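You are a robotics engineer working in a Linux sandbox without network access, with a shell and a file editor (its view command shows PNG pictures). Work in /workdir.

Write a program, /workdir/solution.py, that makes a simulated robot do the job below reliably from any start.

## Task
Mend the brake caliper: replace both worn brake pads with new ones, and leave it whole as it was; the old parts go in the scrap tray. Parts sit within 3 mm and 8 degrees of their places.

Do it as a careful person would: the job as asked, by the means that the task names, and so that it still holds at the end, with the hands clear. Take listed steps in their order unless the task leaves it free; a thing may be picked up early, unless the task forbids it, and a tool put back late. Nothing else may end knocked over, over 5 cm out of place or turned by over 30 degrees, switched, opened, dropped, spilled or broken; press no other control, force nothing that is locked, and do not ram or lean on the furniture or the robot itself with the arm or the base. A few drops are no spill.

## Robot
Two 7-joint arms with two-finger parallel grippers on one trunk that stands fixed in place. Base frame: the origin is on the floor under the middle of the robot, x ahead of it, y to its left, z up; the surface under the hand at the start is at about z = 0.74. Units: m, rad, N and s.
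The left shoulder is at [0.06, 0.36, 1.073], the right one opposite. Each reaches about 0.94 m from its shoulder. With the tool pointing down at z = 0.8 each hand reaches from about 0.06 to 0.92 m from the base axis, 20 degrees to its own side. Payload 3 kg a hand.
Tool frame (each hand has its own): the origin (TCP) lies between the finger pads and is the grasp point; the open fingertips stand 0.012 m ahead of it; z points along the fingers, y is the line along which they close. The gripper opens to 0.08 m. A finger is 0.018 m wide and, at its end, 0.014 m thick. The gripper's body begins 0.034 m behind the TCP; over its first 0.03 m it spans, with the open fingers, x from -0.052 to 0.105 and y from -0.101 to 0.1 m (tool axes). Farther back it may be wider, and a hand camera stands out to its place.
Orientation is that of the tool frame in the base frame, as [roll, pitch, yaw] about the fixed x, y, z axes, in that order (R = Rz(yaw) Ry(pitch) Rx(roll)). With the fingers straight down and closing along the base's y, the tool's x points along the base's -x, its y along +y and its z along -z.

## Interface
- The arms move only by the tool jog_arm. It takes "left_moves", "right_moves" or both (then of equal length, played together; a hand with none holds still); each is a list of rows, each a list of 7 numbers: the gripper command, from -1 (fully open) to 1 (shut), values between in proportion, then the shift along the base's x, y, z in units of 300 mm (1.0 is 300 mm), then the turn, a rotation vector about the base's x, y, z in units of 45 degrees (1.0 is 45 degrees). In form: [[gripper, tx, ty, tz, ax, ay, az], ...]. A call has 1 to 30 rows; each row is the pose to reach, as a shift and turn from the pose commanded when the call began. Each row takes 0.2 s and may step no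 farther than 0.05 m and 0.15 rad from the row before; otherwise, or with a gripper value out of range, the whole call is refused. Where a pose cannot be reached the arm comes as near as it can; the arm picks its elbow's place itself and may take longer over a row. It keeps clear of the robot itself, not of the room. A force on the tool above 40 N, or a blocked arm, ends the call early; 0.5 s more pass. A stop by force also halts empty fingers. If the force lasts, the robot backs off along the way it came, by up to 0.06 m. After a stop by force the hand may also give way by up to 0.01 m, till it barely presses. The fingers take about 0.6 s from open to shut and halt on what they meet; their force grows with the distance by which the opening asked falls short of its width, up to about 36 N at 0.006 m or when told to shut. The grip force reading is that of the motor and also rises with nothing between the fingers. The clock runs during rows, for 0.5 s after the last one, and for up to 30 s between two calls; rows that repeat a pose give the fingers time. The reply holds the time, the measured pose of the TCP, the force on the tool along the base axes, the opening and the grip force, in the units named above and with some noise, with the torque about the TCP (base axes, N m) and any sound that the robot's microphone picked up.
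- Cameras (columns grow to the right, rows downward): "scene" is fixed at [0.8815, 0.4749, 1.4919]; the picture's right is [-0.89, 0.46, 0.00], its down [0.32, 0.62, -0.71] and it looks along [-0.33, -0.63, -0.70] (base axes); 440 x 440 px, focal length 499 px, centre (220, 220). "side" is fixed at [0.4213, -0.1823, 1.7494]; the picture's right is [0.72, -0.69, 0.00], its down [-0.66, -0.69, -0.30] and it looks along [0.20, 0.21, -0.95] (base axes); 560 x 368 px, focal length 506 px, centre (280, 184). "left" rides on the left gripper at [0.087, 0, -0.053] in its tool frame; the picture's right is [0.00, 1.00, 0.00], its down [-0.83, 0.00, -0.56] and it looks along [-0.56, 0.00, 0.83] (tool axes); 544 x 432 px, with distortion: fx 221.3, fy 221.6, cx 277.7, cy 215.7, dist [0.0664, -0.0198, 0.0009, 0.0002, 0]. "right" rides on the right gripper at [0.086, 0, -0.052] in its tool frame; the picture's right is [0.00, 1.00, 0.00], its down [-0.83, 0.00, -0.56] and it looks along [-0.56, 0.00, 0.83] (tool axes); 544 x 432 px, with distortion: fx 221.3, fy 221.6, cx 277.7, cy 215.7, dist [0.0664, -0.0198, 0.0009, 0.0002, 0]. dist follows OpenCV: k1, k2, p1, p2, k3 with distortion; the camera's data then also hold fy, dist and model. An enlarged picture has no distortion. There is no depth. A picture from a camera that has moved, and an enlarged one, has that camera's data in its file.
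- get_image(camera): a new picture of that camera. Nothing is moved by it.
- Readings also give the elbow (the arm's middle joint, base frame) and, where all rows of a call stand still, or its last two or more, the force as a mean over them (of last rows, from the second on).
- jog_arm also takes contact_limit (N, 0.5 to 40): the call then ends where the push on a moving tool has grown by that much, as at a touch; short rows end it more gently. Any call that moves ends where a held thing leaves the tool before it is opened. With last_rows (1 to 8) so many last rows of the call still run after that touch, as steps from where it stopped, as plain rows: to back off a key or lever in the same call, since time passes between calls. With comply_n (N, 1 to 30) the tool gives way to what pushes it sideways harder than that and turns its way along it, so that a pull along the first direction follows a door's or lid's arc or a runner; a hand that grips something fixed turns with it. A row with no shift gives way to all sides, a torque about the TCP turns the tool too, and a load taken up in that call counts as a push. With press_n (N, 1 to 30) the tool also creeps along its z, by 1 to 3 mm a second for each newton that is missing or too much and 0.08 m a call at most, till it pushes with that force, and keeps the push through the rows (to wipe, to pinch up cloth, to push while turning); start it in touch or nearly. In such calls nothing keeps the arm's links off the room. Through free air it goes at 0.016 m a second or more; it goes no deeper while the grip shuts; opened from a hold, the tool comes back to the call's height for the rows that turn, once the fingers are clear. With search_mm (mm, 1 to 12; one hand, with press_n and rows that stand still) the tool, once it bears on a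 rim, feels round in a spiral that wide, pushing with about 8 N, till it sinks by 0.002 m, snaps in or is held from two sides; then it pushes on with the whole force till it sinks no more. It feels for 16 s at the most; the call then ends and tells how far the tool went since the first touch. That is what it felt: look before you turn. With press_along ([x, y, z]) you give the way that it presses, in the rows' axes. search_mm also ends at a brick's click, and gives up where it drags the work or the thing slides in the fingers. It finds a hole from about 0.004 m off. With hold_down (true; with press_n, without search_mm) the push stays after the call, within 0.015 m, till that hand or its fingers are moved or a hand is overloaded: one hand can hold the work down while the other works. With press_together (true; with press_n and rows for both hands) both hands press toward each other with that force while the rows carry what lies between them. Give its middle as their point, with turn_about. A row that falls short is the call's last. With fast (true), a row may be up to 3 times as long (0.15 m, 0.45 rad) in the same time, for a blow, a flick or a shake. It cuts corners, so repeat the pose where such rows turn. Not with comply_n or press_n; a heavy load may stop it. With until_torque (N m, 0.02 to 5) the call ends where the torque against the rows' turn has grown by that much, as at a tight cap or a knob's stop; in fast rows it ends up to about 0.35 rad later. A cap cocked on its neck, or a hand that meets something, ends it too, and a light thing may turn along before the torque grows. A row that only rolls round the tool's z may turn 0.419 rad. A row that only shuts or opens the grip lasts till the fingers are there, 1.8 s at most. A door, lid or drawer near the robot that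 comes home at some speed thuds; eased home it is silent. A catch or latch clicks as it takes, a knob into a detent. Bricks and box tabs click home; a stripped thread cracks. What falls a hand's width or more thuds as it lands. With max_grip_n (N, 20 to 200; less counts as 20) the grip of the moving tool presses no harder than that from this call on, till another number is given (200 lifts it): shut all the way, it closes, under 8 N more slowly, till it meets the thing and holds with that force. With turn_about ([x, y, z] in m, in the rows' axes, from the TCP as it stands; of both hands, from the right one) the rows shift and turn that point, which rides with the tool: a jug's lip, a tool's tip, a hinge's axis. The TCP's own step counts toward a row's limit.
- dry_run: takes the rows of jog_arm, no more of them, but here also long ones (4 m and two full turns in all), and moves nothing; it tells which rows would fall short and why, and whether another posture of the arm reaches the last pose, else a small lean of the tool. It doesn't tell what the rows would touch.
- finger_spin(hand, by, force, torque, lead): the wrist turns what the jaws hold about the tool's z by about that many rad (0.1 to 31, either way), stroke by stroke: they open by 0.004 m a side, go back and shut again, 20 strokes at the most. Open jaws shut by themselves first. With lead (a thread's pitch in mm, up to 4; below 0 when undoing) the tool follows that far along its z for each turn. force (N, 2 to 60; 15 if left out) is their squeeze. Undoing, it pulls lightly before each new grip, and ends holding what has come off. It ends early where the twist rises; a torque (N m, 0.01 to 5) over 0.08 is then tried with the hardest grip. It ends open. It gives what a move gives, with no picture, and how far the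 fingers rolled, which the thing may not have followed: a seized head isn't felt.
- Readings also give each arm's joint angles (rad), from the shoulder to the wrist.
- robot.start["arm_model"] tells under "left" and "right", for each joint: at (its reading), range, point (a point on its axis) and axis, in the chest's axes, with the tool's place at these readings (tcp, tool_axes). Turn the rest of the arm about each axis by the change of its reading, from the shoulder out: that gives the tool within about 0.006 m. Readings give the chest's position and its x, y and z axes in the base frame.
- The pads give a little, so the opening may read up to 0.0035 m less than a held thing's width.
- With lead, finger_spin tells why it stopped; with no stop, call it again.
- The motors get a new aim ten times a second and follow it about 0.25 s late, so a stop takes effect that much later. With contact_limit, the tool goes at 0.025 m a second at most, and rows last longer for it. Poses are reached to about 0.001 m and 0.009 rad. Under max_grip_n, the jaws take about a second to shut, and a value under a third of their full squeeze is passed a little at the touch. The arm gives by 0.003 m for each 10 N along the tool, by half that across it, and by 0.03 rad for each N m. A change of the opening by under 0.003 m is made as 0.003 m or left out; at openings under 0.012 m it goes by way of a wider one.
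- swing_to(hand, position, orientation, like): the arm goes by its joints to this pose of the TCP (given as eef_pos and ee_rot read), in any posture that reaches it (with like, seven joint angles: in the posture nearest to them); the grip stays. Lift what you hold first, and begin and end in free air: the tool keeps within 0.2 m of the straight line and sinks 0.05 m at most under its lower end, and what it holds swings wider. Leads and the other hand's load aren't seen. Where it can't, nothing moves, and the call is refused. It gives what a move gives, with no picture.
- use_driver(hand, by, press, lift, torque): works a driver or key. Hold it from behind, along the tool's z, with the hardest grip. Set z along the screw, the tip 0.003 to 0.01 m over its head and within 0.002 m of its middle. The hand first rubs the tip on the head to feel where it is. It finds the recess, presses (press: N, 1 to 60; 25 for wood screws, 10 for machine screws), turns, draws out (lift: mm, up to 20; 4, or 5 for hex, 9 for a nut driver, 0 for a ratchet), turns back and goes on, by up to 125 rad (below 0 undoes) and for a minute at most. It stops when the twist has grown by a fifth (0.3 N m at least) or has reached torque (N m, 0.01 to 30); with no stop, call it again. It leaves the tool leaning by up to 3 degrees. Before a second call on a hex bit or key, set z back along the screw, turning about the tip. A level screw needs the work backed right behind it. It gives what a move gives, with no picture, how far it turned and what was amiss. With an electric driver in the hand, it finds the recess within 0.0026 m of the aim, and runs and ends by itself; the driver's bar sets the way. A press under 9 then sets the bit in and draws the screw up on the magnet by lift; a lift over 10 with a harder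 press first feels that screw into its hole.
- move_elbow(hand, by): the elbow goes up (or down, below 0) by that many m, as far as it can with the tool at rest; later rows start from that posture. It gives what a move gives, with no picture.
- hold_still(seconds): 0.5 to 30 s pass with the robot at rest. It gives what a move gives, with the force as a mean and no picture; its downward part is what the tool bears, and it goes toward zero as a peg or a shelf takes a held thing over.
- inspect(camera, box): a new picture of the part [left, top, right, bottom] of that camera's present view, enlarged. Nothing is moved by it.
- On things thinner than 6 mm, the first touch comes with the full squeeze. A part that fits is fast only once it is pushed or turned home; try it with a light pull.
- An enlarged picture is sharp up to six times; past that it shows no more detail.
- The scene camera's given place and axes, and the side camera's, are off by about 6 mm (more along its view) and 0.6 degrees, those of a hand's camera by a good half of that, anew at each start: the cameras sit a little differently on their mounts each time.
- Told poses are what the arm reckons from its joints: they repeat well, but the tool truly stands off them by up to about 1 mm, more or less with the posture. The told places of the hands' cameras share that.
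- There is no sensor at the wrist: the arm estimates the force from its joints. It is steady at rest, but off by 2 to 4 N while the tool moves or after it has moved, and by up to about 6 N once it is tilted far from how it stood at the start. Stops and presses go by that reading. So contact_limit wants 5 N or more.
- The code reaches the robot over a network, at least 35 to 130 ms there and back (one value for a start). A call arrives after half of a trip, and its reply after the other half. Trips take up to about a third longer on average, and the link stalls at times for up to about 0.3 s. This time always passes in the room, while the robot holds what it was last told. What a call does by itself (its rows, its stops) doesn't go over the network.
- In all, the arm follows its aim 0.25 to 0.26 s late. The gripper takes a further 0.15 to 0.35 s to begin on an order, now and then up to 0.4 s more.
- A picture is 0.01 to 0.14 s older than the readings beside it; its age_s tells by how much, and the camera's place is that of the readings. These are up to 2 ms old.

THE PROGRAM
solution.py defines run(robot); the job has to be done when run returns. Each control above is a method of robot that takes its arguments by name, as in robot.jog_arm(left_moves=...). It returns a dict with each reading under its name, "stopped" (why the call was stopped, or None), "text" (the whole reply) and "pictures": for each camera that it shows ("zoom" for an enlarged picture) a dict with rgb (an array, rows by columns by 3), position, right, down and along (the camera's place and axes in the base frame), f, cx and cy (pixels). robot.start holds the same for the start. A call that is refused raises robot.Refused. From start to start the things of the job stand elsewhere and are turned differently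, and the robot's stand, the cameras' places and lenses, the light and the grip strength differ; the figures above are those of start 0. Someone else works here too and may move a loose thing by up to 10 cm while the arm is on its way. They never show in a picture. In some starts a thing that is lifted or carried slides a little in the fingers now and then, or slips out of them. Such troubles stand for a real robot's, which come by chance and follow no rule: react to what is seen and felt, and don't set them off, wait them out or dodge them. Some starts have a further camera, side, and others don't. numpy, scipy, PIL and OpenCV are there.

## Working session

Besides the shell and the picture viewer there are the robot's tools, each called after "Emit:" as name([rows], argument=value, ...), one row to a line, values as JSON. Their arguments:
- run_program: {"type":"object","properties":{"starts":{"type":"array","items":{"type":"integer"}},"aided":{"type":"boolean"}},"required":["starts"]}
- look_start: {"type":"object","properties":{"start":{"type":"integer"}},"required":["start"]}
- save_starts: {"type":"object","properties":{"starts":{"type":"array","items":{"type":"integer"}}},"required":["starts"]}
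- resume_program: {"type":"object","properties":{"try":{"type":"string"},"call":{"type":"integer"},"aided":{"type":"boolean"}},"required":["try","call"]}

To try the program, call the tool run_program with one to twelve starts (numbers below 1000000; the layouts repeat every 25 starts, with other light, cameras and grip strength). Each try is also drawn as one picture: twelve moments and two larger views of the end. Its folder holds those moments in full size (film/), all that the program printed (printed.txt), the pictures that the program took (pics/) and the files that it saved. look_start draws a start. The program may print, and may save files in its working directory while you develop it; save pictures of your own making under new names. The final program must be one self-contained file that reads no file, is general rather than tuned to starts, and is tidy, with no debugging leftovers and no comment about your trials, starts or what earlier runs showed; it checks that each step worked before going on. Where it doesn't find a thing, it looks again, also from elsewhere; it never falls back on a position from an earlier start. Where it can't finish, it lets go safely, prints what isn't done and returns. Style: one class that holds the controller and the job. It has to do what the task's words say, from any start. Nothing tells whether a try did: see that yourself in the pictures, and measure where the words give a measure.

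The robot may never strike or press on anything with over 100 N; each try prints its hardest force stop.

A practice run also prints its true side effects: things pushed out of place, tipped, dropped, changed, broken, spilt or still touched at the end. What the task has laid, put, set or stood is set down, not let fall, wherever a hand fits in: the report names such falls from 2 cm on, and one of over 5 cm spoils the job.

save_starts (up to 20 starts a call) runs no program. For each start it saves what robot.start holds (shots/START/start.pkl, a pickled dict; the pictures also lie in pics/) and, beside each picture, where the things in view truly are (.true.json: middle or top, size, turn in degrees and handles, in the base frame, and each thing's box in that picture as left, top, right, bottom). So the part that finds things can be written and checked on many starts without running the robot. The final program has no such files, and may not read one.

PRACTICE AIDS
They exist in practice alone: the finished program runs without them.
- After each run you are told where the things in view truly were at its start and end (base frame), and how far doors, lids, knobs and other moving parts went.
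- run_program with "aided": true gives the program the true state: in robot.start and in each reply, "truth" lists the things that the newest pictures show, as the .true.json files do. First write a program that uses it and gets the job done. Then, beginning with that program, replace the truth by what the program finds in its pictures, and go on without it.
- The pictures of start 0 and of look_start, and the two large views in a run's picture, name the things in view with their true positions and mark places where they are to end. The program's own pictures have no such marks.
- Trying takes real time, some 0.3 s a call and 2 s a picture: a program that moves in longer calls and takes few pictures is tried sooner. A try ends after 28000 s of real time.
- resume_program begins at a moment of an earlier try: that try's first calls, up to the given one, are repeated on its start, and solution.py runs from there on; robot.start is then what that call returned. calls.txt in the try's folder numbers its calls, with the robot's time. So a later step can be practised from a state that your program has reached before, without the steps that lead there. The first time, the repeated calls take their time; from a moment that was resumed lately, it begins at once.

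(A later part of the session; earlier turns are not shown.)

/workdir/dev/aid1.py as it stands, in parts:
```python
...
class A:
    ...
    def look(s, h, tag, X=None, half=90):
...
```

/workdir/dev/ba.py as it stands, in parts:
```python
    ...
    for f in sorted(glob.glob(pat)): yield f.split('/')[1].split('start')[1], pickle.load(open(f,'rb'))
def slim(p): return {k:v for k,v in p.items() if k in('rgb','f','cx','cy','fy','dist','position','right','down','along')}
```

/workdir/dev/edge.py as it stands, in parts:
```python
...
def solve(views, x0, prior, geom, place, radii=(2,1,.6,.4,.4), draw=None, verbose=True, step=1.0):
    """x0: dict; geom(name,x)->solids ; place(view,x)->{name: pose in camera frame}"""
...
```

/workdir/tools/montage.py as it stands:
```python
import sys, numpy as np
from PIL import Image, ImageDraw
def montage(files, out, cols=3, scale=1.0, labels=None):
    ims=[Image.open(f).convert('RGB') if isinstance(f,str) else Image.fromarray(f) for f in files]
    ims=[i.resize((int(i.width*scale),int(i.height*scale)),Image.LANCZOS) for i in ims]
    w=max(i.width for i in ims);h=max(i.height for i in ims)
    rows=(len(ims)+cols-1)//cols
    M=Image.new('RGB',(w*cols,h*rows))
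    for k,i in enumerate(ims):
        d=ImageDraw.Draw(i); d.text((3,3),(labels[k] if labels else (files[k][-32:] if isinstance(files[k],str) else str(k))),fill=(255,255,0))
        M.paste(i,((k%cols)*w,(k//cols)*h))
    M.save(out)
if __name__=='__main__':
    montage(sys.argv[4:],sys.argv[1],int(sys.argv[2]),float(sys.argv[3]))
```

View /tmp/a.png

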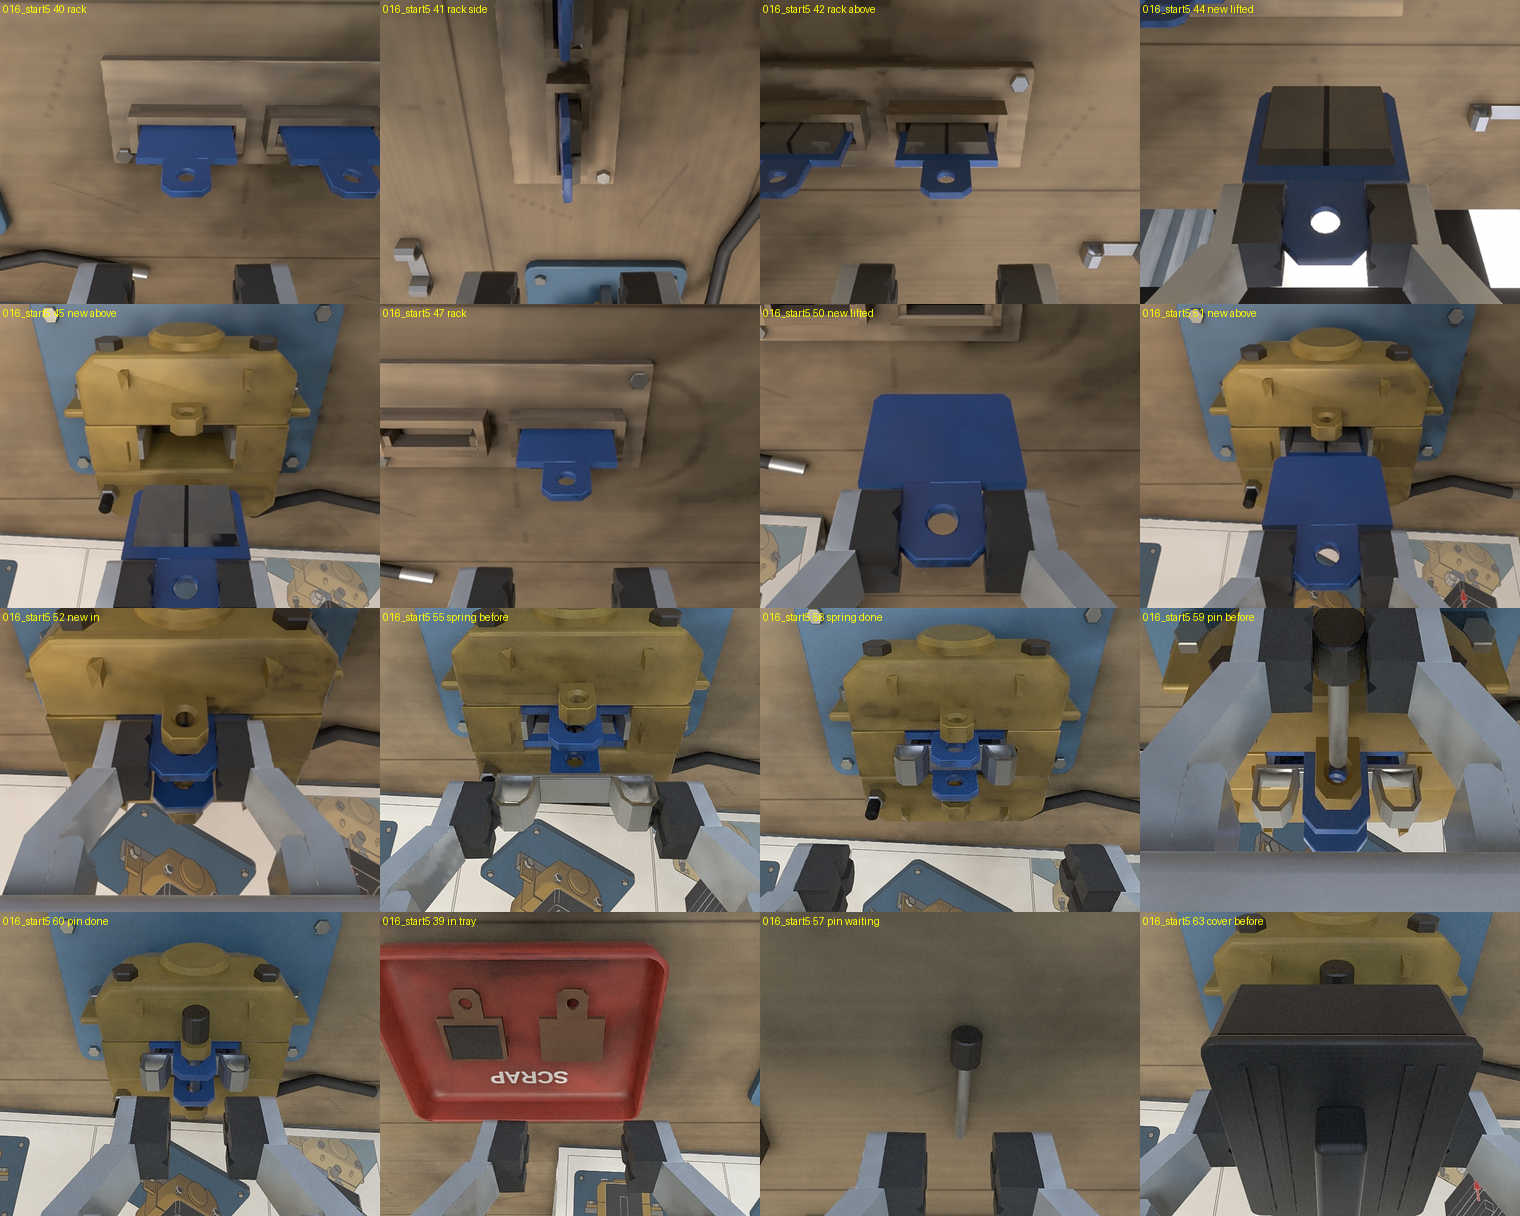

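```bash
mkdir -p /workdir/src; cd /workdir/src; cat > p1.py <<'E'
"""Replace both worn pads of a brake caliper and put the old ones in the scrap tray.

Lengths are in mm and angles in degrees; a pose is a 4 x 4 matrix. Things are picked out by their
colour and then measured by fitting edge models to the pictures of the hand cameras. The caliper's
frame lies in the middle of its top face, with x along the pad pin, from head to tip.
"""
from types import SimpleNamespace

import cv2
import numpy as np
from numpy.linalg import inv, norm
from scipy.spatial import ConvexHull
from scipy.spatial.transform import Rotation


# ---------------------------------------------------------------------------------------- poses

def poses(rows):
    """Poses from rows of x, y, z and turns about the fixed x, y, z axes."""
    rows = np.asarray(rows, float)
    result = np.tile(np.eye(4), (len(rows), 1, 1))
    result[:, :3, :3] = Rotation.from_euler('xyz', rows[:, 3:], degrees=True).as_matrix()
    result[:, :3, 3] = rows[:, :3]
    return result


def pose(x=0, y=0, z=0, rx=0, ry=0, rz=0):
    return poses([[x, y, z, rx, ry, rz]])[0]


def apply(frame, points):
    return np.asarray(points, float) @ frame[:3, :3].T + frame[:3, 3]


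def heading(frame):
    """Turn of a frame about the vertical, read from its y axis."""
    return np.degrees(np.arctan2(-frame[0, 1], frame[1, 1]))


def difference(target, start):
    """Shift and rotation vector, along the base axes, that take start to target."""
    turn = Rotation.from_matrix(target[:3, :3] @ start[:3, :3].T).as_rotvec(degrees=True)
    return target[:3, 3] - start[:3, 3], turn


def displaced(start, shift, turn):
    result = np.eye(4)
    result[:3, :3] = Rotation.from_rotvec(turn, degrees=True).as_matrix() @ start[:3, :3]
    result[:3, 3] = start[:3, 3] + shift
    return result


def camera_pose(picture):
    axes = np.stack([picture['right'], picture['down'], picture['along']], 1)
    return displaced(np.eye(4), np.asarray(picture['position']) * 1000,
                     Rotation.from_matrix(axes).as_rotvec(degrees=True))


# --------------------------------------------------------------------------------------- shapes

def prism(outline, axis, low, high):
    return np.concatenate([np.insert(np.asarray(outline, float), axis, end, 1) for end in (low, high)])


def box(xs, ys, zs):
    return np.array([(x, y, z) for x in xs for y in ys for z in zs], float)


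def polygon(radius, sides, centre=(0, 0), phase=0):
    angles = np.radians(phase) + 2 * np.pi * np.arange(sides) / sides
    return np.stack([np.cos(angles), np.sin(angles)], 1) * radius + centre


def mirrored(half):
    return np.concatenate([half, np.multiply(half, (-1, 1))])


def rounded(half_x, half_y, radius, steps=3):
    """Rectangle with each corner cut in so many steps."""
    corner = polygon(radius, 4 * steps, (half_x - radius, half_y - radius))[:steps + 1]
    return mirrored(np.concatenate([corner, corner * (1, -1)]))


def slab(half_x, half_y, radius, bottom, top, edge):
    """Rounded block whose top edge is rounded too."""
    levels = [(0, bottom), (0, top - edge), (0.3 * edge, top - 0.3 * edge), (edge, top)]
    return np.concatenate([np.insert(rounded(half_x - inset, half_y - inset, radius - inset), 2, z, 1)
                           for inset, z in levels])


def shape(sharp=(), smooth=(), bulk=(), lines=(), spacing=1.0):
    """Edge model of convex solids, each given by its corners.

    Sharp solids show their outline and their creases, smooth ones their outline alone, and bulk
    only hides what lies behind it. Lines are edges that show from everywhere.
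    """
    hulls = [ConvexHull(corners) for corners in (*sharp, *smooth, *bulk)]
    planes = [np.unique(hull.equations.round(5), axis=0) for hull in hulls]
    edges = [(*np.asarray(ends, float), np.zeros(3), np.zeros(3), False) for ends in lines]
    for number, hull in enumerate(hulls[:len(sharp) + len(smooth)]):
        for face, corner in np.argwhere(hull.neighbors > np.arange(len(hull.neighbors))[:, None]):
            one, other = hull.equations[[face, hull.neighbors[face, corner]], :3]
            if one @ other < 0.9995:
                ends = hull.points[np.delete(hull.simplices[face], corner)]
                edges.append((*ends, one, other, number < len(sharp) and one @ other < 0.8))
    samples = []
    for start, end, one, other, crease in edges:
        length = norm(end - start)
        count = int(length / spacing + 0.4)
        samples += [(*start + (end - start) * (k + 0.5) / count, *(end - start) / length,
                     *one, *other, crease) for k in range(count)]
    table = np.reshape(samples, (-1, 13))
    touching = sum((table[:, :3] @ faces[:, :3].T + faces[:, 3]).max(1) < 0.02 for faces in planes)
    table = table[np.broadcast_to(touching, len(table)) < 2]
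    return SimpleNamespace(points=table[:, :3], directions=table[:, 3:6], planes=planes,
                           normals=table[:, 6:12].reshape(-1, 2, 3), creases=table[:, 12] > 0)


def pad_shape(face, *lines):
    """Origin in the backing plate, level with the caliper's top when seated; the lining faces +x."""
    plate = prism(mirrored([(21.95, -2), (21.95, -35.2), (19.5, -37.7)]), 0, -1.77, 1.77)
    tab = prism(mirrored([(6, 19), (9.95, 15), (9.95, -2.2)]), 0, -1.77, 1.77)
    hole = prism(polygon(4.37, 12, (0, 9.2)), 0, -1.83, 1.83)
    lining = prism([(1.8, -33), (face, -34), (face, -7.7), (1.8, -6.7)], 1, -17.6, 17.6)
    return shape(sharp=[plate, tab, hole, lining], lines=lines)


def finger_edges(width):
    edges = [[(8.96, 9.31, -4), (8.96, 9.31, 7)], [(8.96, 14.25, -4), (8.96, 14.16, 7)],
             [(7, 8.17, -5.43), (-7, 8.17, -5.43)], [(6.71, 1.5, 11.49), (6.71, 12, 11.49)],
             [(-8.54, 1.5, -5.43), (-8.54, 7, -5.43)]]
    return shape(lines=[np.add(edge, (0, width / 2, 0)) * (1, side, 1) for edge in edges for side in SIDES])


def gripper_bulk(width):
    tip = box((-9, 9), (0, 15), (-6, 12.2))
    root = prism([(7.5, -5), (17, -5), (28, -22), (28, -36), (16, -36)], 0, -10, 10)
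    fingers = [(solid + (0, width / 2, 0)) * (1, side, 1) for solid in (tip, root) for side in SIDES]
    return shape(bulk=[*fingers, box((-30, 19), (-105, 105), (-90, -33))])


SIDES = (-1, 1)
CALIPER = shape(
    sharp=[*(prism(polygon(4.17, 6, (48 * i, 72.9 * j), 30), 2, -62.55, -58.5) for i in SIDES for j in SIDES),
           *(prism(polygon(5.8, 6, (32 * i, -9.95)), 0, -47.4, -44) for i in SIDES),
           *(prism(mirrored([(5.07, -0.1), (6.6, -4.7), (6.6, -13)]), 1, 20.4 * i, 22.65 * i) for i in SIDES),
           *(prism(mirrored([(3.5, 16.2), (6.53, 13.2), (6.53, 0.05)]), 0, 17 * i, 24 * i) for i in SIDES),
           prism(polygon(4.3, 12, (0, 9)), 0, -24.1, -24.05)],
    smooth=[slab(59.9, 84.75, 10, -68.4, -62.6, 0.25)],
    lines=[[(12.2, -20, -0.3), (12.2, 20, -0.3)]][:0],
    bulk=[*(prism(mirrored([(46, 12.2 * i), (46, 35 * i), (37.5, 43.5 * i)])[:, ::-1], 2, -30, -0.1) for i in SIDES),
          *(box((-12.2, 12.2), (22.7 * i, 45.6 * i), (-30, -0.2)) for i in SIDES),
          prism(rounded(43.6, 46.1, 8.4, 1), 2, -50, -22), box((-8, 14), (-64, 64), (-62.5, -24)),
          box((24, 38), (-45, -32), (-1, 18)), box((-47, 47), (-17, 17), (-42, -8)),
          box((-43, 43), (-37, 37), (-54, -22))])
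COVER = shape(smooth=[prism(rounded(41.9, 30.96, 4, 1), 2, 0, 21), slab(41.65, 30.83, 3.75, 21.05, 24.2, 0.85),
                      slab(21.3, 6.2, 1.5, 24.2, 35.3, 0.7)])
PIN = shape(sharp=[prism(polygon(5.95, 12), 0, -12.4, 0)],
            smooth=[np.concatenate([prism(polygon(2.52, 12), 0, -0.1, 46.6), prism(polygon(0.96, 12), 0, 49, 50)])])
SPRING = shape(
    sharp=[prism(np.multiply([(12.1, 1.9), (14, 9.9), (17, 13), (23.1, 13), (26.1, 9.9), (26.1, 1.9)], (i, 1)),
                 0, -6.55, 6.55) for i in SIDES],
    smooth=[box((-6.55, 6.55), (-26, 26), (0, 2))])
WORN_PAD, NEW_PAD = pad_shape(3.9), pad_shape(7.34)
TRAY = shape(sharp=[prism(rounded(65, 85, 10), 2, 0, 28)], spacing=3)


# --------------------------------------------------------------------------------------- vision

def project(view, points):
    """Pixels of points given in the camera's frame."""
    return points[..., :2] / np.maximum(points[..., 2:], 1) * view.focal + view.centre


def hidden(body, placed, points, eye, margin):
    """Which of the points the body hides from the eye."""
    points, eye = apply(inv(placed), points), apply(inv(placed), eye)
    result = np.zeros(len(points), bool)
    for faces in body.planes:
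        slope = (eye - points) @ faces[:, :3].T + 1e-12
        cut = (margin - points @ faces[:, :3].T - faces[:, 3]) / slope
        result |= np.where(slope < 0, cut, 0).max(1).clip(0) < np.where(slope > 0, cut, 1).min(1).clip(None, 1)
    return result


def visible_edges(view, body, placed, others):
    """Points and directions, in the body's frame, of the edges that show in the view."""
    eye = view.eye[:3, 3]
    rays = apply(inv(placed), eye) - body.points
    rays /= norm(rays, axis=1, keepdims=True)
    facing = np.einsum('nkj,nj->nk', body.normals, rays)
    shown = (facing.prod(1) <= 0) | (body.creases & (facing.min(1) > 0.15))
    shown &= np.abs((body.directions * rays).sum(1)) < 0.95
    pixels = project(view, apply(inv(view.eye) @ placed, body.points))
    shown &= ((pixels > 5) & (pixels < np.subtract(view.rgb.shape[1::-1], 6))).all(1)
    for other, where, margin in [(body, placed, -0.03), *((*other, 0.3) for other in others)]:
        shown[shown] = ~hidden(other, where, apply(placed, body.points[shown]), eye, margin)
    return body.points[shown], body.directions[shown]


def edge_pixels(view, points, directions, seen):
    """Pixels and unit tangents of edge samples whose frame has the pose `seen` in the camera."""
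    pixels = project(view, apply(seen, points))
    tangents = project(view, apply(seen, points + 0.1 * directions)) - pixels
    return pixels, tangents / (norm(tangents, axis=1, keepdims=True) + 1e-9)


def edge_map(view, blur):
    """Edge strength and direction (as a doubled angle), spread over about `blur` pixels."""
    blur = max(round(blur), 0.5)
    if blur not in view.maps:
        gx, gy = cv2.Sobel(view.soft, -1, 1, 0) / 8, cv2.Sobel(view.soft, -1, 0, 1) / 8
        doubled = np.dstack([(gx * gx - gy * gy).sum(2), 2 * (gx * gy).sum(2)])
        doubled = cv2.GaussianBlur(doubled, (0, 0), 1.0)
        doubled /= norm(doubled, axis=2, keepdims=True) + 0.06
        view.maps[blur] = np.pad(cv2.GaussianBlur(doubled, (0, 0), blur), ((1, 1), (1, 1), (0, 0)))
    return view.maps[blur]


def edge_scores(view, body, others, typical, trials, blur):
    """How well (up to 1) the body's edges lie on those of the picture, for poses near a typical one."""
    points, directions = visible_edges(view, body, typical, others)
    stride = len(points) // 200 + 1
    points, directions = points[::stride], directions[::stride]
    seen = inv(view.eye) @ typical
    _, tangents = edge_pixels(view, points, directions, seen)
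    doubled = 2 * np.arctan2(tangents[:, 0], -tangents[:, 1])
    field = edge_map(view, blur * view.focal / max(seen[2, 3], 50))
    trials = (inv(view.eye) @ trials).astype(np.float32)
    placed = (trials[:, :3, :3] @ points.T.astype(np.float32) + trials[:, :3, 3:]).transpose(0, 2, 1)
    pixels = np.rint(project(view, placed) + 1).astype(int)
    found = field[pixels[..., 1].clip(0, len(field) - 1), pixels[..., 0].clip(0, field.shape[1] - 1)]
    return (found[..., 0] @ np.cos(doubled) + found[..., 1] @ np.sin(doubled)) / (len(points) + 10)


def nearest_edges(view, points, directions, seen, radius):
    """For each edge sample the picture's edge within about `radius` mm: pixel, normal per mm, weight."""
    pixels, tangents = edge_pixels(view, points, directions, seen)
    normals = tangents[:, ::-1] * (-1, 1)
    scale = view.focal / np.median(apply(seen, points)[:, 2])
    reach = int(np.ceil(max(2, radius * scale))) + 1
    across, along = np.arange(-reach - 1, reach + 2), np.arange(-3, 4)
    grid = (pixels[:, None, None] + across[:, None, None] * normals[:, None, None]
            + along[:, None] * tangents[:, None, None])
    strips = cv2.remap(view.soft, grid.reshape(len(points), -1, 2).astype(np.float32), None,
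                       cv2.INTER_LINEAR, borderMode=cv2.BORDER_REPLICATE)
    profile = strips.reshape(len(points), len(across), len(along), 3).mean(2)
    slope = norm(profile[:, 2:] - profile[:, :-2], axis=2) / 2
    before, here, after, across = slope[:, :-2], slope[:, 1:-1], slope[:, 2:], across[2:-2]
    merit = ((here >= after) & (here > before)) * np.sqrt(here) * np.exp(-0.5 * (across / (0.6 * reach)) ** 2)
    best = np.arange(len(points)), merit.argmax(1)
    fraction = 0.5 * (before - after)[best] / np.minimum((before - 2 * here + after)[best], -1e-6)
    weights = np.clip((here[best] - 0.08) / 0.4, 0, 1) * (merit[best] > 0)
    return pixels + (across[best[1]] + fraction.clip(-1, 1))[:, None] * normals, normals / scale, weights


def refine(sights, place, start, sigma):
    """Robust least squares that lays model edges on picture edges.

    A sight is a view with edge points and directions; place(x) gives each sight's pose in its
    camera. The parameters x are expected within about sigma of zero.
    """
    x, prior = np.array(start, float), 1 / np.maximum(sigma, 1e-3) ** 2
    used = [k for k, (_, points, _) in enumerate(sights) if len(points)]
    for radius in (1.0, 0.7, 0.5, 0.4) if used else ():
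        matches = [nearest_edges(*sights[k], place(x)[k], radius) for k in used]

        def misfit(values):
            seen = place(values)
            return np.concatenate([((project(sights[k][0], apply(seen[k], sights[k][1])) - pixels) * normals).sum(1)
                                   for k, (pixels, normals, _) in zip(used, matches)])

        errors, step = misfit(x), np.zeros(len(x))
        slopes = np.stack([(misfit(x + nudge) - errors) / 1e-3 for nudge in 1e-3 * np.eye(len(x))], 1)
        strengths = np.concatenate([weights for _, _, weights in matches]) / 0.4 ** 2
        for _ in range(6):
            weighted = slopes.T * strengths / (1 + ((errors + slopes @ step) / (0.4 * radius)) ** 2) ** 2
            step = np.linalg.solve(weighted @ slopes + np.diag(prior), -weighted @ errors - prior * x)
        x += step
    return x


def fit(looks, guess, pivot, spread):
    """Pose that best explains the looks (view, body, things in the way), and its score.

    It is sought within +-spread of the guess: three shifts along and three turns about the axes
    of the pivot frame.
    """
    spread, local = np.array(spread, float), inv(pivot) @ guess
    size = norm(apply(local, looks[0][1].points), axis=1).mean()
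    unit = np.repeat([1, np.degrees(1 / size)], 3)
    random = np.random.default_rng(0)

    def placed(rows):
        return pivot @ poses(rows) @ local

    def rate(rows, typical, blur):
        scores = np.mean([edge_scores(*look, placed([typical])[0], placed(rows), blur) for look in looks], 0)
        return scores * (1 - 0.02 * ((rows / np.maximum(spread, 1e-3)) ** 2).sum(1))

    count = int(np.clip(6 * np.prod(np.maximum(spread / unit, 1)), 300, 30000))
    trials = random.uniform(-1, 1, (count, 6)) * spread
    ranked, results = trials[np.argsort(-rate(trials, np.zeros(6), 1.2))], []
    while len(ranked) and len(results) < 6:
        best = ranked[0]
        ranked = ranked[norm((ranked - best) / unit, axis=1) > 3]
        for blur in (1.0, 0.6, 0.35, 0.2):
            trials = best + random.normal(size=(400, 6)) * np.minimum(1.2 * blur * unit, spread / 2)
            trials = np.vstack([best, trials.clip(-spread, spread)])
            scores = rate(trials, best, blur)
            best = trials[scores.argmax()]
        results.append((scores.max(), best))
    best = max(results, key=lambda result: result[0])[1]
    sights = [(view, *visible_edges(view, body, placed([best])[0], others)) for view, body, others in looks]
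    best = refine(sights, lambda x: [inv(look[0].eye) @ placed([x])[0] for look in looks], best, spread / 2)
    return placed([best])[0], rate(best[None], best, 0)[0]


def make_view(picture, arm, width):
    """An enlarged picture with the arm's best knowledge of where its camera and fingers were."""
    told = camera_pose(picture)
    return SimpleNamespace(
        rgb=picture['rgb'], soft=cv2.GaussianBlur(np.sqrt(picture['rgb'].astype(np.float32) + 4), (0, 0), 0.7),
        maps={}, focal=picture['f'], centre=np.array([picture['cx'], picture['cy']]) - 0.5,
        told=told, eye=told @ arm.camera_error, tool=told @ inv(arm.mount), width=width)


def gripper_in(view):
    return gripper_bulk(view.width), view.tool


def calibrate(finger_views, caliper_views, guess, bodies):
    """True pose of a hand camera within its told pose, and the caliper's pose as that arm sees it."""
    first = finger_views[0]
    looks = [(view, finger_edges(view.width), []) for view in finger_views]
    apparent, finger_score = fit(looks, first.tool, first.tool, (9, 9, 12, 0, 0, 0))
    shift = (inv(first.told) @ first.tool @ inv(apparent) @ first.eye)[:3, 3]
    for view in finger_views + caliper_views:
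        view.eye = view.told @ pose(*shift)
    sights = [(view, *visible_edges(view, body, view.tool, [])) for view, body, _ in looks]

    def blockers(view, body, where):
        return [gripper_in(view), *((other, where @ seat) for other, seat in bodies if other is not body)]

    looks = [(view, CALIPER, blockers(view, CALIPER, guess)) for view in caliper_views]
    rough, caliper_score = fit(looks, guess, guess, (9, 9, 9, 0, 0, 3))
    seats = [(view, body, seat) for view in caliper_views for body, seat in bodies if body in (CALIPER, COVER)]
    sights += [(view, *visible_edges(view, body, rough @ seat, blockers(view, body, rough)))
               for view, body, seat in seats]

    def place(x):
        error, caliper = pose(*x[:6]), rough @ pose(*x[6:9], rz=x[9])
        return ([inv(view.told @ error) @ view.tool for view in finger_views]
                + [inv(view.told @ error) @ caliper @ seat for view, _, seat in seats])

    x = refine(sights, place, np.r_[shift, np.zeros(7)], np.array([4, 4, 4, 0.25, 0.25, 0.25, 3, 3, 3, 1]))
    return pose(*x[:6]), rough @ pose(*x[6:9], rz=x[9]), (finger_score, caliper_score)
E
cat > /workdir/dev/t1.py <<'E'
import sys,glob,pickle,time; sys.path[:0]=['/workdir/src','/workdir/tools']
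from p1 import *
import p1
np.set_printoptions(precision=2,suppress=True,linewidth=200)
def six(M): return np.r_[M[:3,3],Rotation.from_matrix(M[:3,:3]).as_euler('xyz',degrees=True)]
def mount(Ms):
    d=np.mean([np.r_[difference(M,Ms[0])] for M in Ms],0); return displaced(Ms[0],d[:3],d[3:])
def load(f):
    D=pickle.load(open(f,'rb')); t=[t for t in D[0]['truth'] if t['name']=='dust cover'][0]; C=pose(*np.array(t['centre'][:2]+[.81])*1000)
    return D,C
if __name__=='__main__':
    out={}
    for f in sorted(glob.glob('/workdir/runs/01[56]*/data.pkl')):
        D,C=load(f)
        for h in('left','right'):
            arm=SimpleNamespace(mount=mount([inv(d['tool'])@camera_pose(d['full']) for d in D if d['h']==h][:7]),camera_error=np.eye(4))
            V=lambda tag:[make_view(d['zoom'],arm,d['w']) for d in D if d['h']==h and d['tag']==tag]
            t=time.time(); E,K,s=calibrate(V('fingers'),V('caliper'),C@pose(4,-5,3,rz=1.5),[(CALIPER,np.eye(4)),(COVER,np.eye(4))])
            print(f[14:25],h[0],six(E),six(inv(C)@K)[[0,1,2,5]],np.array(s),round(time.time()-t,1))
            arm.camera_error=E; arm.K=K; out[f,h]=arm
    pickle.dump(out,open('/tmp/cal.pkl','wb'))
E
cd /workdir; sed -i 's/if body in (CALIPER, COVER)/if body is CALIPER or body is COVER/' src/p1.py; python3 dev/t1.py
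```

```text
015_start1/ l [ 2.4   3.4   1.52 -0.02  0.34  0.1 ] [ 0.04  0.2  -0.11 -0.02] [0.84 0.69] 2.0
015_start1/ r [ 0.55  0.17  0.58  0.18 -0.22  0.06] [-0.42  0.99  0.6   0.1 ] [0.85 0.71] 2.0
015_start3/ l [-2.13 -2.41 -4.72  0.25 -0.08 -0.  ] [-0.14  0.52 -0.6  -0.01] [0.82 0.66] 2.0
015_start3/ r [-1.1  -1.09 -1.42 -0.05  0.19 -0.22] [-0.19  0.15 -0.54  0.1 ] [0.86 0.7 ] 1.9
016_start10 l [-0.23 -0.93 -1.88 -0.07  0.02  0.07] [-0.2   0.5  -0.42 -0.04] [0.83 0.69] 2.1
016_start10 r [-1.05  0.57 -2.68 -0.1  -0.08 -0.06] [-0.15  0.23  0.07  0.07] [0.85 0.68] 2.1
016_start11 l [ 0.29  1.92  2.42 -0.19  0.13 -0.08] [-0.07  0.47 -0.15  0.02] [0.75 0.7 ] 2.0
016_start11 r [ 4.28 -1.54  0.36  0.08 -0.13  0.11] [-0.35  0.39 -0.08 -0.02] [0.81 0.68] 1.9
016_start2/ l [-2.51  3.87  7.46 -0.25  0.1   0.42] [ 0.11  0.07  0.46 -0.01] [0.8  0.66] 2.0
016_start2/ r [ 2.93  1.35  2.56  0.11  0.53 -0.31] [ 0.91 -0.2  -0.07 -0.11] [0.84 0.67] 2.0
016_start25 l [ 1.89 -2.62 -0.67  0.19 -0.05  0.1 ] [-0.2  -0.42 -0.23 -0.18] [0.83 0.69] 2.0
016_start25 r [-1.84  5.01 -1.88 -0.01  0.17  0.32] [-0.4   0.29 -0.28  0.01] [0.69 0.68] 2.0
016_start4/ l [ 0.73 -0.52 -3.74 -0.42  0.03  0.13] [-0.11  0.37 -0.05 -0.05] [0.8  0.72] 2.1
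016_start4/ r [ 1.67 -0.11 -3.15  0.14 -0.13 -0.11] [ 0.34 -0.06 -0.19  0.06] [0.84 0.72] 2.2
016_start5/ l [ 1.47 -3.06 -4.49 -0.13  0.11 -0.21] [-0.1   0.32  0.08  0.1 ] [0.85 0.7 ] 2.1
016_start5/ r [-1.39  1.56 -0.19 -0.25 -0.24 -0.04] [ 0.24  0.49 -0.05 -0.09] [0.86 0.67] 2.1
016_start6/ l [ 2.8  -0.05 -5.14  0.2   0.06 -0.06] [-0.35  0.26 -0.17  0.12] [0.83 0.69] 2.1
016_start6/ r [ 0.44  1.1   4.15 -0.25  0.42 -0.01] [-0.74  0.29 -0.81  0.1 ] [0.82 0.69] 2.1
016_start7/ l [ 1.6  -1.21  1.39  0.3  -0.19  0.  ] [-0.   -0.31  0.08 -0.07] [0.86 0.7 ] 2.1
016_start7/ r [ 1.16  3.29 -0.47  0.01 -0.06 -0.24] [-0.08 -0.22 -0.34  0.01] [0.84 0.66] 2.0
016_start8/ l [-1.13 -0.75 -2.47 -0.12  0.08  0.02] [-0.06 -0.26  0.07 -0.18] [0.86 0.7 ] 2.1
016_start8/ r [ 0.73  2.45  0.94 -0.02 -0.09  0.18] [0.17 0.06 0.36 0.06] [0.85 0.67] 2.0
016_start9/ l [ 0.4   0.9  -0.93  0.4  -0.1   0.19] [0.08 0.   0.26 0.  ] [0.85 0.68] 2.1
016_start9/ r [-4.73 -0.09  1.76 -0.39 -0.08 -0.27] [-0.16  0.29 -0.02  0.12] [0.85 0.69] 2.0
```

```bash
cd /workdir; cat > dev/t2.py <<'E'
from t1 import *
import collections
cal=pickle.load(open('/tmp/cal.pkl','rb'))
SH={'dust cover':(COVER,(0,0,18)),'pad pin':(PIN,(18.5,0,0)),'pad spring':(SPRING,(0,0,6.5)),'new brake pad':(NEW_PAD,(2.75,0,-9.5)),'worn brake pad':(WORN_PAD,(.75,0,-9.5))}
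KEY={'cover':'dust cover','pin':'pad pin','spring':'pad spring','old':'worn brake pad','new':'new brake pad','rack':'new brake pad'}
RACK=shape(bulk=[box((-8,14),(-27,27),(-46,-20))])
def tp(t):
    n=t['name']; ry=90-t['tilt'] if n=='pad pin' else 3 if t['tilt']==3 and n=='new brake pad' else 0
    return pose(*np.array(t['centre'])*1000,rz=t['yaw']+90)@pose(ry=ry)@pose(*-np.array(SH[n][1]))
R=collections.defaultdict(list); rng=np.random.default_rng(1); out=[]
for f in sorted(glob.glob('/workdir/runs/01[56]*/data.pkl')):
    if f.split('start')[1].split('/')[0] not in ('1','3','2','4','5','6','7','9'): continue
    D,C=load(f)
    for i,d in enumerate(D):
        tag=d['tag']; k=tag.split()[0]
        if k not in KEY or d['zoom'] is None or tag in('rack side','new in') or 'gripped' in tag or 'carried' in tag: continue
        arm=cal[f,d['h']]; v=make_view(d['zoom'],arm,d['w']); n=KEY[k]; body,mid=SH[n]
        ts=[t for t in d['truth'] if t['name'] in SH and t['tilt']<(100 if 'pin' in t['name'] else 10)]
        c=[t for t in ts if t['name']==n]
        if not c: continue
        t=min(c,key=lambda t:norm((np.array(t['centre'])*1000-v.tool[:3,3])*(1,1,.1))); P=tp(t)
        others=[gripper_in(v),(CALIPER,arm.K)]+[(SH[u['name']][0],tp(u)) for u in ts if u is not t]
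        if k=='rack': others.append((RACK,P))
        held=tag.split()[-1] in('lifted','out','picked','before') or tag=='new above'
        if held: pivot=v.tool; spread=np.array([6,1,7,2,15,2.]); er=spread*.6
        elif tag.split()[-1] in('seated','done'): pivot=P@pose(*mid); spread=np.array([3,3,3,3,5,4.]); er=spread*.3
        else: pivot=pose(*apply(P,mid),rz=heading(P)); spread=np.array([14,14,1,0,2 if k=='rack' else 0,20.]); er=spread*(.8,.8,0,0,0,.8)
        if k=='pin' and not held: spread[3]=er[3]=0
        if k=='pin' and held: spread[3]=er[3]=0
        G=pivot@pose(*rng.uniform(-1,1,6)*er)@inv(pivot)@P
        pv=pivot if held else G@inv(P)@pivot
        t0=time.time(); F,s=fit([(v,body,others)],G,pv,spread); dt=time.time()-t0
        e=np.r_[apply(F,mid)-apply(P,mid),difference(F,P)[1]]
        if k in('cover','pin','spring') and tag.split()[-1]=='parked':
            G2=pose(-10,70 if k=='cover' else 35)@G; R[tag+' absent'].append(np.r_[np.zeros(6),fit([(v,body,others)],G2,pose(*apply(G2,mid)),spread)[1],0])
        R[tag].append(np.r_[e,s,dt]); out.append((f,i,tag,F,s,e))
        if tag in('new above','spring before','pin before','cover before','old seated'):
            F2,s=fit([(v,CALIPER,[o for o in others if o[0] is not CALIPER]+[(body,F)])],arm.K,arm.K,(1.2,1.2,1.2,0,0,.4))
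            R[tag+' K'].append(np.r_[difference(F2,C)+(s,0)]); R[tag+' rel'].append(np.r_[e-np.r_[difference(F2,C)],0,0])
for k,a in R.items():
    a=np.array(a); print('%-20s'%k,len(a),'mean',a[:,:6].mean(0),'max',abs(a[:,:6]-a[:,:6].mean(0)).max(0),'score %.2f %.2f %.2f'%(a[:,6].min(),a[:,6].mean(),a[:,6].max()),'t %.1f'%a[:,7].mean())
pickle.dump(out,open('/tmp/fits.pkl','wb'))
E
cd dev; time python3 t2.py
```

```text
cover seated         8 mean [-0.02  0.26  0.02  0.01  0.15  0.04] max [0.84 0.72 0.75 0.07 0.08 0.14] score 0.80 0.83 0.85 t 0.3
cover lifted         8 mean [-0.17 -0.03 -0.26 -0.03 -0.04  0.  ] max [1.09 0.76 0.76 0.32 0.07 0.3 ] score 0.72 0.74 0.77 t 0.3
cover parked absent  8 mean [0. 0. 0. 0. 0. 0.] max [0. 0. 0. 0. 0. 0.] score 0.23 0.29 0.34 t 0.0
cover parked         8 mean [ 0.    0.15 -0.07  0.    0.    0.02] max [1.19 1.26 0.48 0.   0.   0.14] score 0.73 0.77 0.81 t 0.4
pin seated           8 mean [-0.22  0.18 -0.34 -0.    0.37  0.08] max [1.05 0.95 0.49 0.01 0.3  0.22] score 0.71 0.75 0.78 t 0.2
pin out              8 mean [ 0.44  0.16 -0.29 -0.01 -0.05 -0.03] max [2.25 1.11 1.2  0.12 0.34 0.32] score 0.69 0.74 0.79 t 0.2
pin lifted           8 mean [-0.22  0.17  0.21 -0.03  0.16  0.08] max [0.57 0.9  0.71 0.11 0.51 0.53] score 0.67 0.72 0.77 t 0.2
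pin parked absent    8 mean [0. 0. 0. 0. 0. 0.] max [0. 0. 0. 0. 0. 0.] score -0.01 0.03 0.07 t 0.0
pin parked           8 mean [ 0.14  0.01 -0.14  0.    0.    0.35] max [1.52 1.34 0.14 0.   0.   5.2 ] score 0.69 0.71 0.73 t 0.2
spring seated        8 mean [ 0.31  0.19 -0.01 -0.07 -0.03  0.01] max [0.85 0.52 0.68 0.15 0.36 0.17] score 0.61 0.66 0.72 t 0.2
spring lifted        8 mean [ 0.15  0.1  -0.51  0.   -0.09  0.02] max [1.11 0.85 0.69 0.39 0.36 0.42] score 0.56 0.67 0.72 t 0.2
spring parked absent 8 mean [0. 0. 0. 0. 0. 0.] max [0. 0. 0. 0. 0. 0.] score 0.09 0.17 0.26 t 0.0
spring parked        8 mean [ 0.4   0.15 -0.01  0.    0.   -0.  ] max [0.79 1.15 0.61 0.   0.   0.2 ] score 0.60 0.64 0.68 t 0.2
old seated           16 mean [-0.03  0.2   0.46  0.06 -0.73  0.04] max [1.08 0.99 0.97 0.68 0.95 0.55] score 0.47 0.53 0.59 t 0.2
old seated K         16 mean [ 0.01  0.19 -0.21  0.   -0.    0.05] max [1.01 0.78 0.81 0.   0.   0.16] score 0.56 0.62 0.67 t 0.0
old seated rel       16 mean [-0.04  0.01  0.67  0.06 -0.73 -0.01] max [0.25 0.23 0.66 0.68 0.95 0.5 ] score 0.00 0.00 0.00 t 0.0
old lifted           16 mean [-0.22 -0.07 -0.18 -0.08 -0.56 -0.08] max [1.31 0.86 0.9  0.42 1.28 0.47] score 0.56 0.60 0.65 t 0.3
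rack                 16 mean [ 0.42  0.16  0.23 -0.   -0.63 -0.04] max [0.45 0.46 0.35 0.   0.29 0.25] score 0.57 0.63 0.71 t 0.2
rack above           16 mean [ 0.25 -0.11  0.12 -0.   -0.27  0.12] max [1.69 1.82 0.49 0.   0.46 0.77] score 0.57 0.65 0.74 t 0.3
new lifted           16 mean [-0.03 -0.53 -0.12 -0.03  0.16  0.05] max [1.38 1.9  0.51 0.53 0.47 0.39] score 0.66 0.72 0.81 t 0.3
new above            16 mean [-0.19  0.09 -0.14  0.14  0.3  -0.04] max [0.57 0.78 1.14 0.3  0.89 0.73] score 0.62 0.68 0.76 t 0.2
new above K          16 mean [-0.01  0.19 -0.01  0.    0.    0.01] max [0.33 0.53 0.59 0.   0.   0.09] score 0.60 0.63 0.67 t 0.0
new above rel        16 mean [-0.18 -0.1  -0.12  0.14  0.3  -0.05] max [0.73 0.47 0.55 0.3  0.89 0.75] score 0.00 0.00 0.00 t 0.0
spring waiting       8 mean [0.38 0.16 0.04 0.   0.   0.02] max [0.75 1.04 0.43 0.   0.   0.18] score 0.58 0.65 0.71 t 0.2
spring picked        8 mean [ 0.05  0.05 -0.44  0.02 -0.24  0.02] max [0.91 0.73 0.94 0.26 0.09 0.33] score 0.59 0.66 0.70 t 0.2
spring before        8 mean [ 0.12  0.12 -0.45  0.06 -0.3   0.08] max [1.1  0.83 0.66 0.29 0.36 0.26] score 0.64 0.69 0.73 t 0.2
spring before K      8 mean [ 0.02  0.26 -0.15  0.   -0.    0.04] max [0.86 0.76 0.67 0.   0.   0.17] score 0.62 0.66 0.73 t 0.0
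spring before rel    8 mean [ 0.09 -0.13 -0.3   0.06 -0.3   0.04] max [0.52 0.31 0.53 0.29 0.36 0.35] score 0.00 0.00 0.00 t 0.0
spring done          7 mean [ 0.4  -0.03  0.01 -0.03 -0.1   0.05] max [0.61 0.9  0.48 0.21 0.41 0.42] score 0.62 0.67 0.72 t 0.2
pin waiting          8 mean [ 0.06 -0.04 -0.16 -0.    0.    0.32] max [1.53 1.29 0.14 0.   0.   5.24] score 0.68 0.71 0.74 t 0.2
pin picked           8 mean [ 0.25  0.25 -0.55 -0.04  0.48  0.19] max [4.24 0.73 2.08 0.21 6.18 1.29] score 0.27 0.47 0.70 t 0.2
pin before           8 mean [ 0.91  0.03 -0.06 -0.02 -1.49  0.24] max [1.65 1.27 1.32 0.1  3.71 0.86] score 0.72 0.75 0.80 t 0.2
pin before K         8 mean [ 0.    0.33 -0.14  0.   -0.    0.04] max [1.06 0.88 0.57 0.   0.   0.19] score 0.60 0.74 0.78 t 0.0
pin before rel       8 mean [ 0.91 -0.3   0.08 -0.02 -1.49  0.2 ] max [1.37 0.4  1.04 0.1  3.71 0.67] score 0.00 0.00 0.00 t 0.0
pin done             8 mean [-0.08  0.24 -0.46  0.    0.27 -0.05] max [0.88 0.72 0.79 0.05 0.61 1.13] score 0.66 0.70 0.75 t 0.2
cover waiting        8 mean [ 0.01  0.24 -0.09  0.    0.    0.01] max [1.16 1.27 0.48 0.   0.   0.12] score 0.73 0.77 0.80 t 0.4
cover picked         8 mean [-0.19  0.   -0.21  0.04 -0.   -0.04] max [0.95 0.72 0.51 0.19 0.17 0.24] score 0.65 0.70 0.75 t 0.3
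cover before         8 mean [-0.12 -0.   -0.42 -0.02  0.09 -0.05] max [1.47 0.71 0.61 0.96 0.24 0.4 ] score 0.78 0.80 0.83 t 0.3
cover before K       8 mean [-0.02  0.26 -0.21  0.   -0.    0.04] max [0.94 0.72 0.72 0.   0.   0.18] score 0.72 0.74 0.77 t 0.0
cover before rel     8 mean [-0.1  -0.27 -0.21 -0.02  0.09 -0.09] max [0.56 0.33 0.54 0.96 0.24 0.37] score 0.00 0.00 0.00 t 0.0
cover done           8 mean [-0.12  0.2  -0.01  0.01  1.11  0.03] max [1.03 0.67 0.63 0.09 6.43 0.32] score 0.77 0.82 0.85 t 0.3
real	1m17.057s
user	1m32.980s
sys	0m0.911s
```

```bash
cd /workdir/dev; cat > ov.py <<'E'
from t1 import *
from montage import montage
def overlay(v,items,k=1.5):
    im=cv2.resize(((v.rgb/255.)**.7*255).astype(np.uint8),None,fx=k,fy=k,interpolation=cv2.INTER_CUBIC)
    for body,F,others in items:
        P,_=visible_edges(v,body,F,others)
        for a,b in project(v,apply(inv(v.eye)@F,P)): cv2.circle(im,(int(((a+.5)*k-.5)*16),int(((b+.5)*k-.5)*16)),16,(0,255,0),-1,cv2.LINE_AA,4)
    return im
E
cat > /tmp/s.py <<'E'
import sys; sys.path[:0]=['/workdir/dev']
from ov import *
cal=pickle.load(open('/tmp/cal.pkl','rb')); out=pickle.load(open('/tmp/fits.pkl','rb')); ims=[];lab=[]
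for f,i,tag,F,s,e in out:
    if (tag=='pin picked' and s<.5) or (tag in('pin before','cover done','pin parked') and abs(e[3:]).max()>3):
        D,C=load(f); d=D[i]; v=make_view(d['zoom'],cal[f,d['h']],d['w'])
        ims.append(overlay(v,[(PIN if 'pin' in tag else COVER,F,[gripper_in(v)])],1)); lab.append(f'{f[14:24]} {tag} {s:.2f} {e}')
        print(lab[-1],[(t['centre'],t['yaw'],t['tilt']) for t in d['truth'] if t['name']==('pad pin' if 'pin' in tag else 'dust cover')],six(F))
montage(ims,'/tmp/a.png',3,1,lab)
E
python3 /tmp/s.py
```

```text
015_start3 pin picked 0.29 [ 1.17  0.32 -0.94  0.02 -2.51  0.77] [([0.443, -0.052, 0.775], -96.0, 86)] [425.76 -49.99 774.55   0.27   1.5   -5.22]
016_start2 pin parked 0.69 [ 1.41 -0.6  -0.02  0.    0.    3.77] [([0.595, -0.003, 0.744], -91.0, 86)] [577.97  -4.49 745.27   0.     4.     2.77]
016_start2 pin before 0.75 [ 2.56 -0.63  0.99 -0.09 -4.95 -0.62] [([0.696, -0.009, 0.819], -90.0, 91)] [680.16  -9.43 818.07  -0.06  -5.95  -0.62]
016_start4 pin parked 0.73 [ 0.65  0.14 -0.19 -0.    0.   -4.85] [([0.443, -0.046, 0.745], -87.0, 86)] [425.21 -45.27 746.1   -0.     4.    -1.85]
016_start4 pin picked 0.41 [ 4.49 -0.05 -2.63 -0.06 -0.82 -1.11] [([0.443, -0.046, 0.774], -83.0, 87)] [429.1  -47.95 772.08  -0.16   2.19   5.89]
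016_start5 pin parked 0.71 [ 0.11  0.49 -0.16 -0.    0.   -3.68] [([0.544, 0.003, 0.745], -88.0, 86)] [525.67   4.03 746.13  -0.     4.    -1.68]
016_start5 pin picked 0.34 [-3.02 -0.27 -0.37 -0.24  6.66 -0.71] [([0.545, 0.003, 0.774], -83.0, 85)] [523.97   0.72 777.36   0.54  11.65   6.37]
016_start6 pin before 0.73 [ 1.62  0.14 -0.01  0.06 -5.2   0.65] [([0.545, -0.01, 0.82], -90.0, 90)] [528.2  -10.07 818.32   0.03  -5.2    0.65]
016_start6 cover done 0.77 [-1.15  0.38 -0.59 -0.02  7.54  0.1 ] [([0.608, -0.01, 0.833], -90.0, 7)] [604.49  -9.63 814.56  -0.01   7.54   0.1 ]
016_start7 pin parked 0.72 [ 0.35 -0.4  -0.17  0.    0.    3.24] [([0.495, 0.077, 0.745], -91.0, 86)] [476.91  75.87 746.12   0.     4.     2.24]
016_start7 pin picked 0.27 [ 2.33  0.1  -1.06 -0.01 -0.93  0.28] [([0.496, 0.077, 0.774], -96.0, 86)] [479.95  78.94 773.93   0.09   3.08  -5.71]
```

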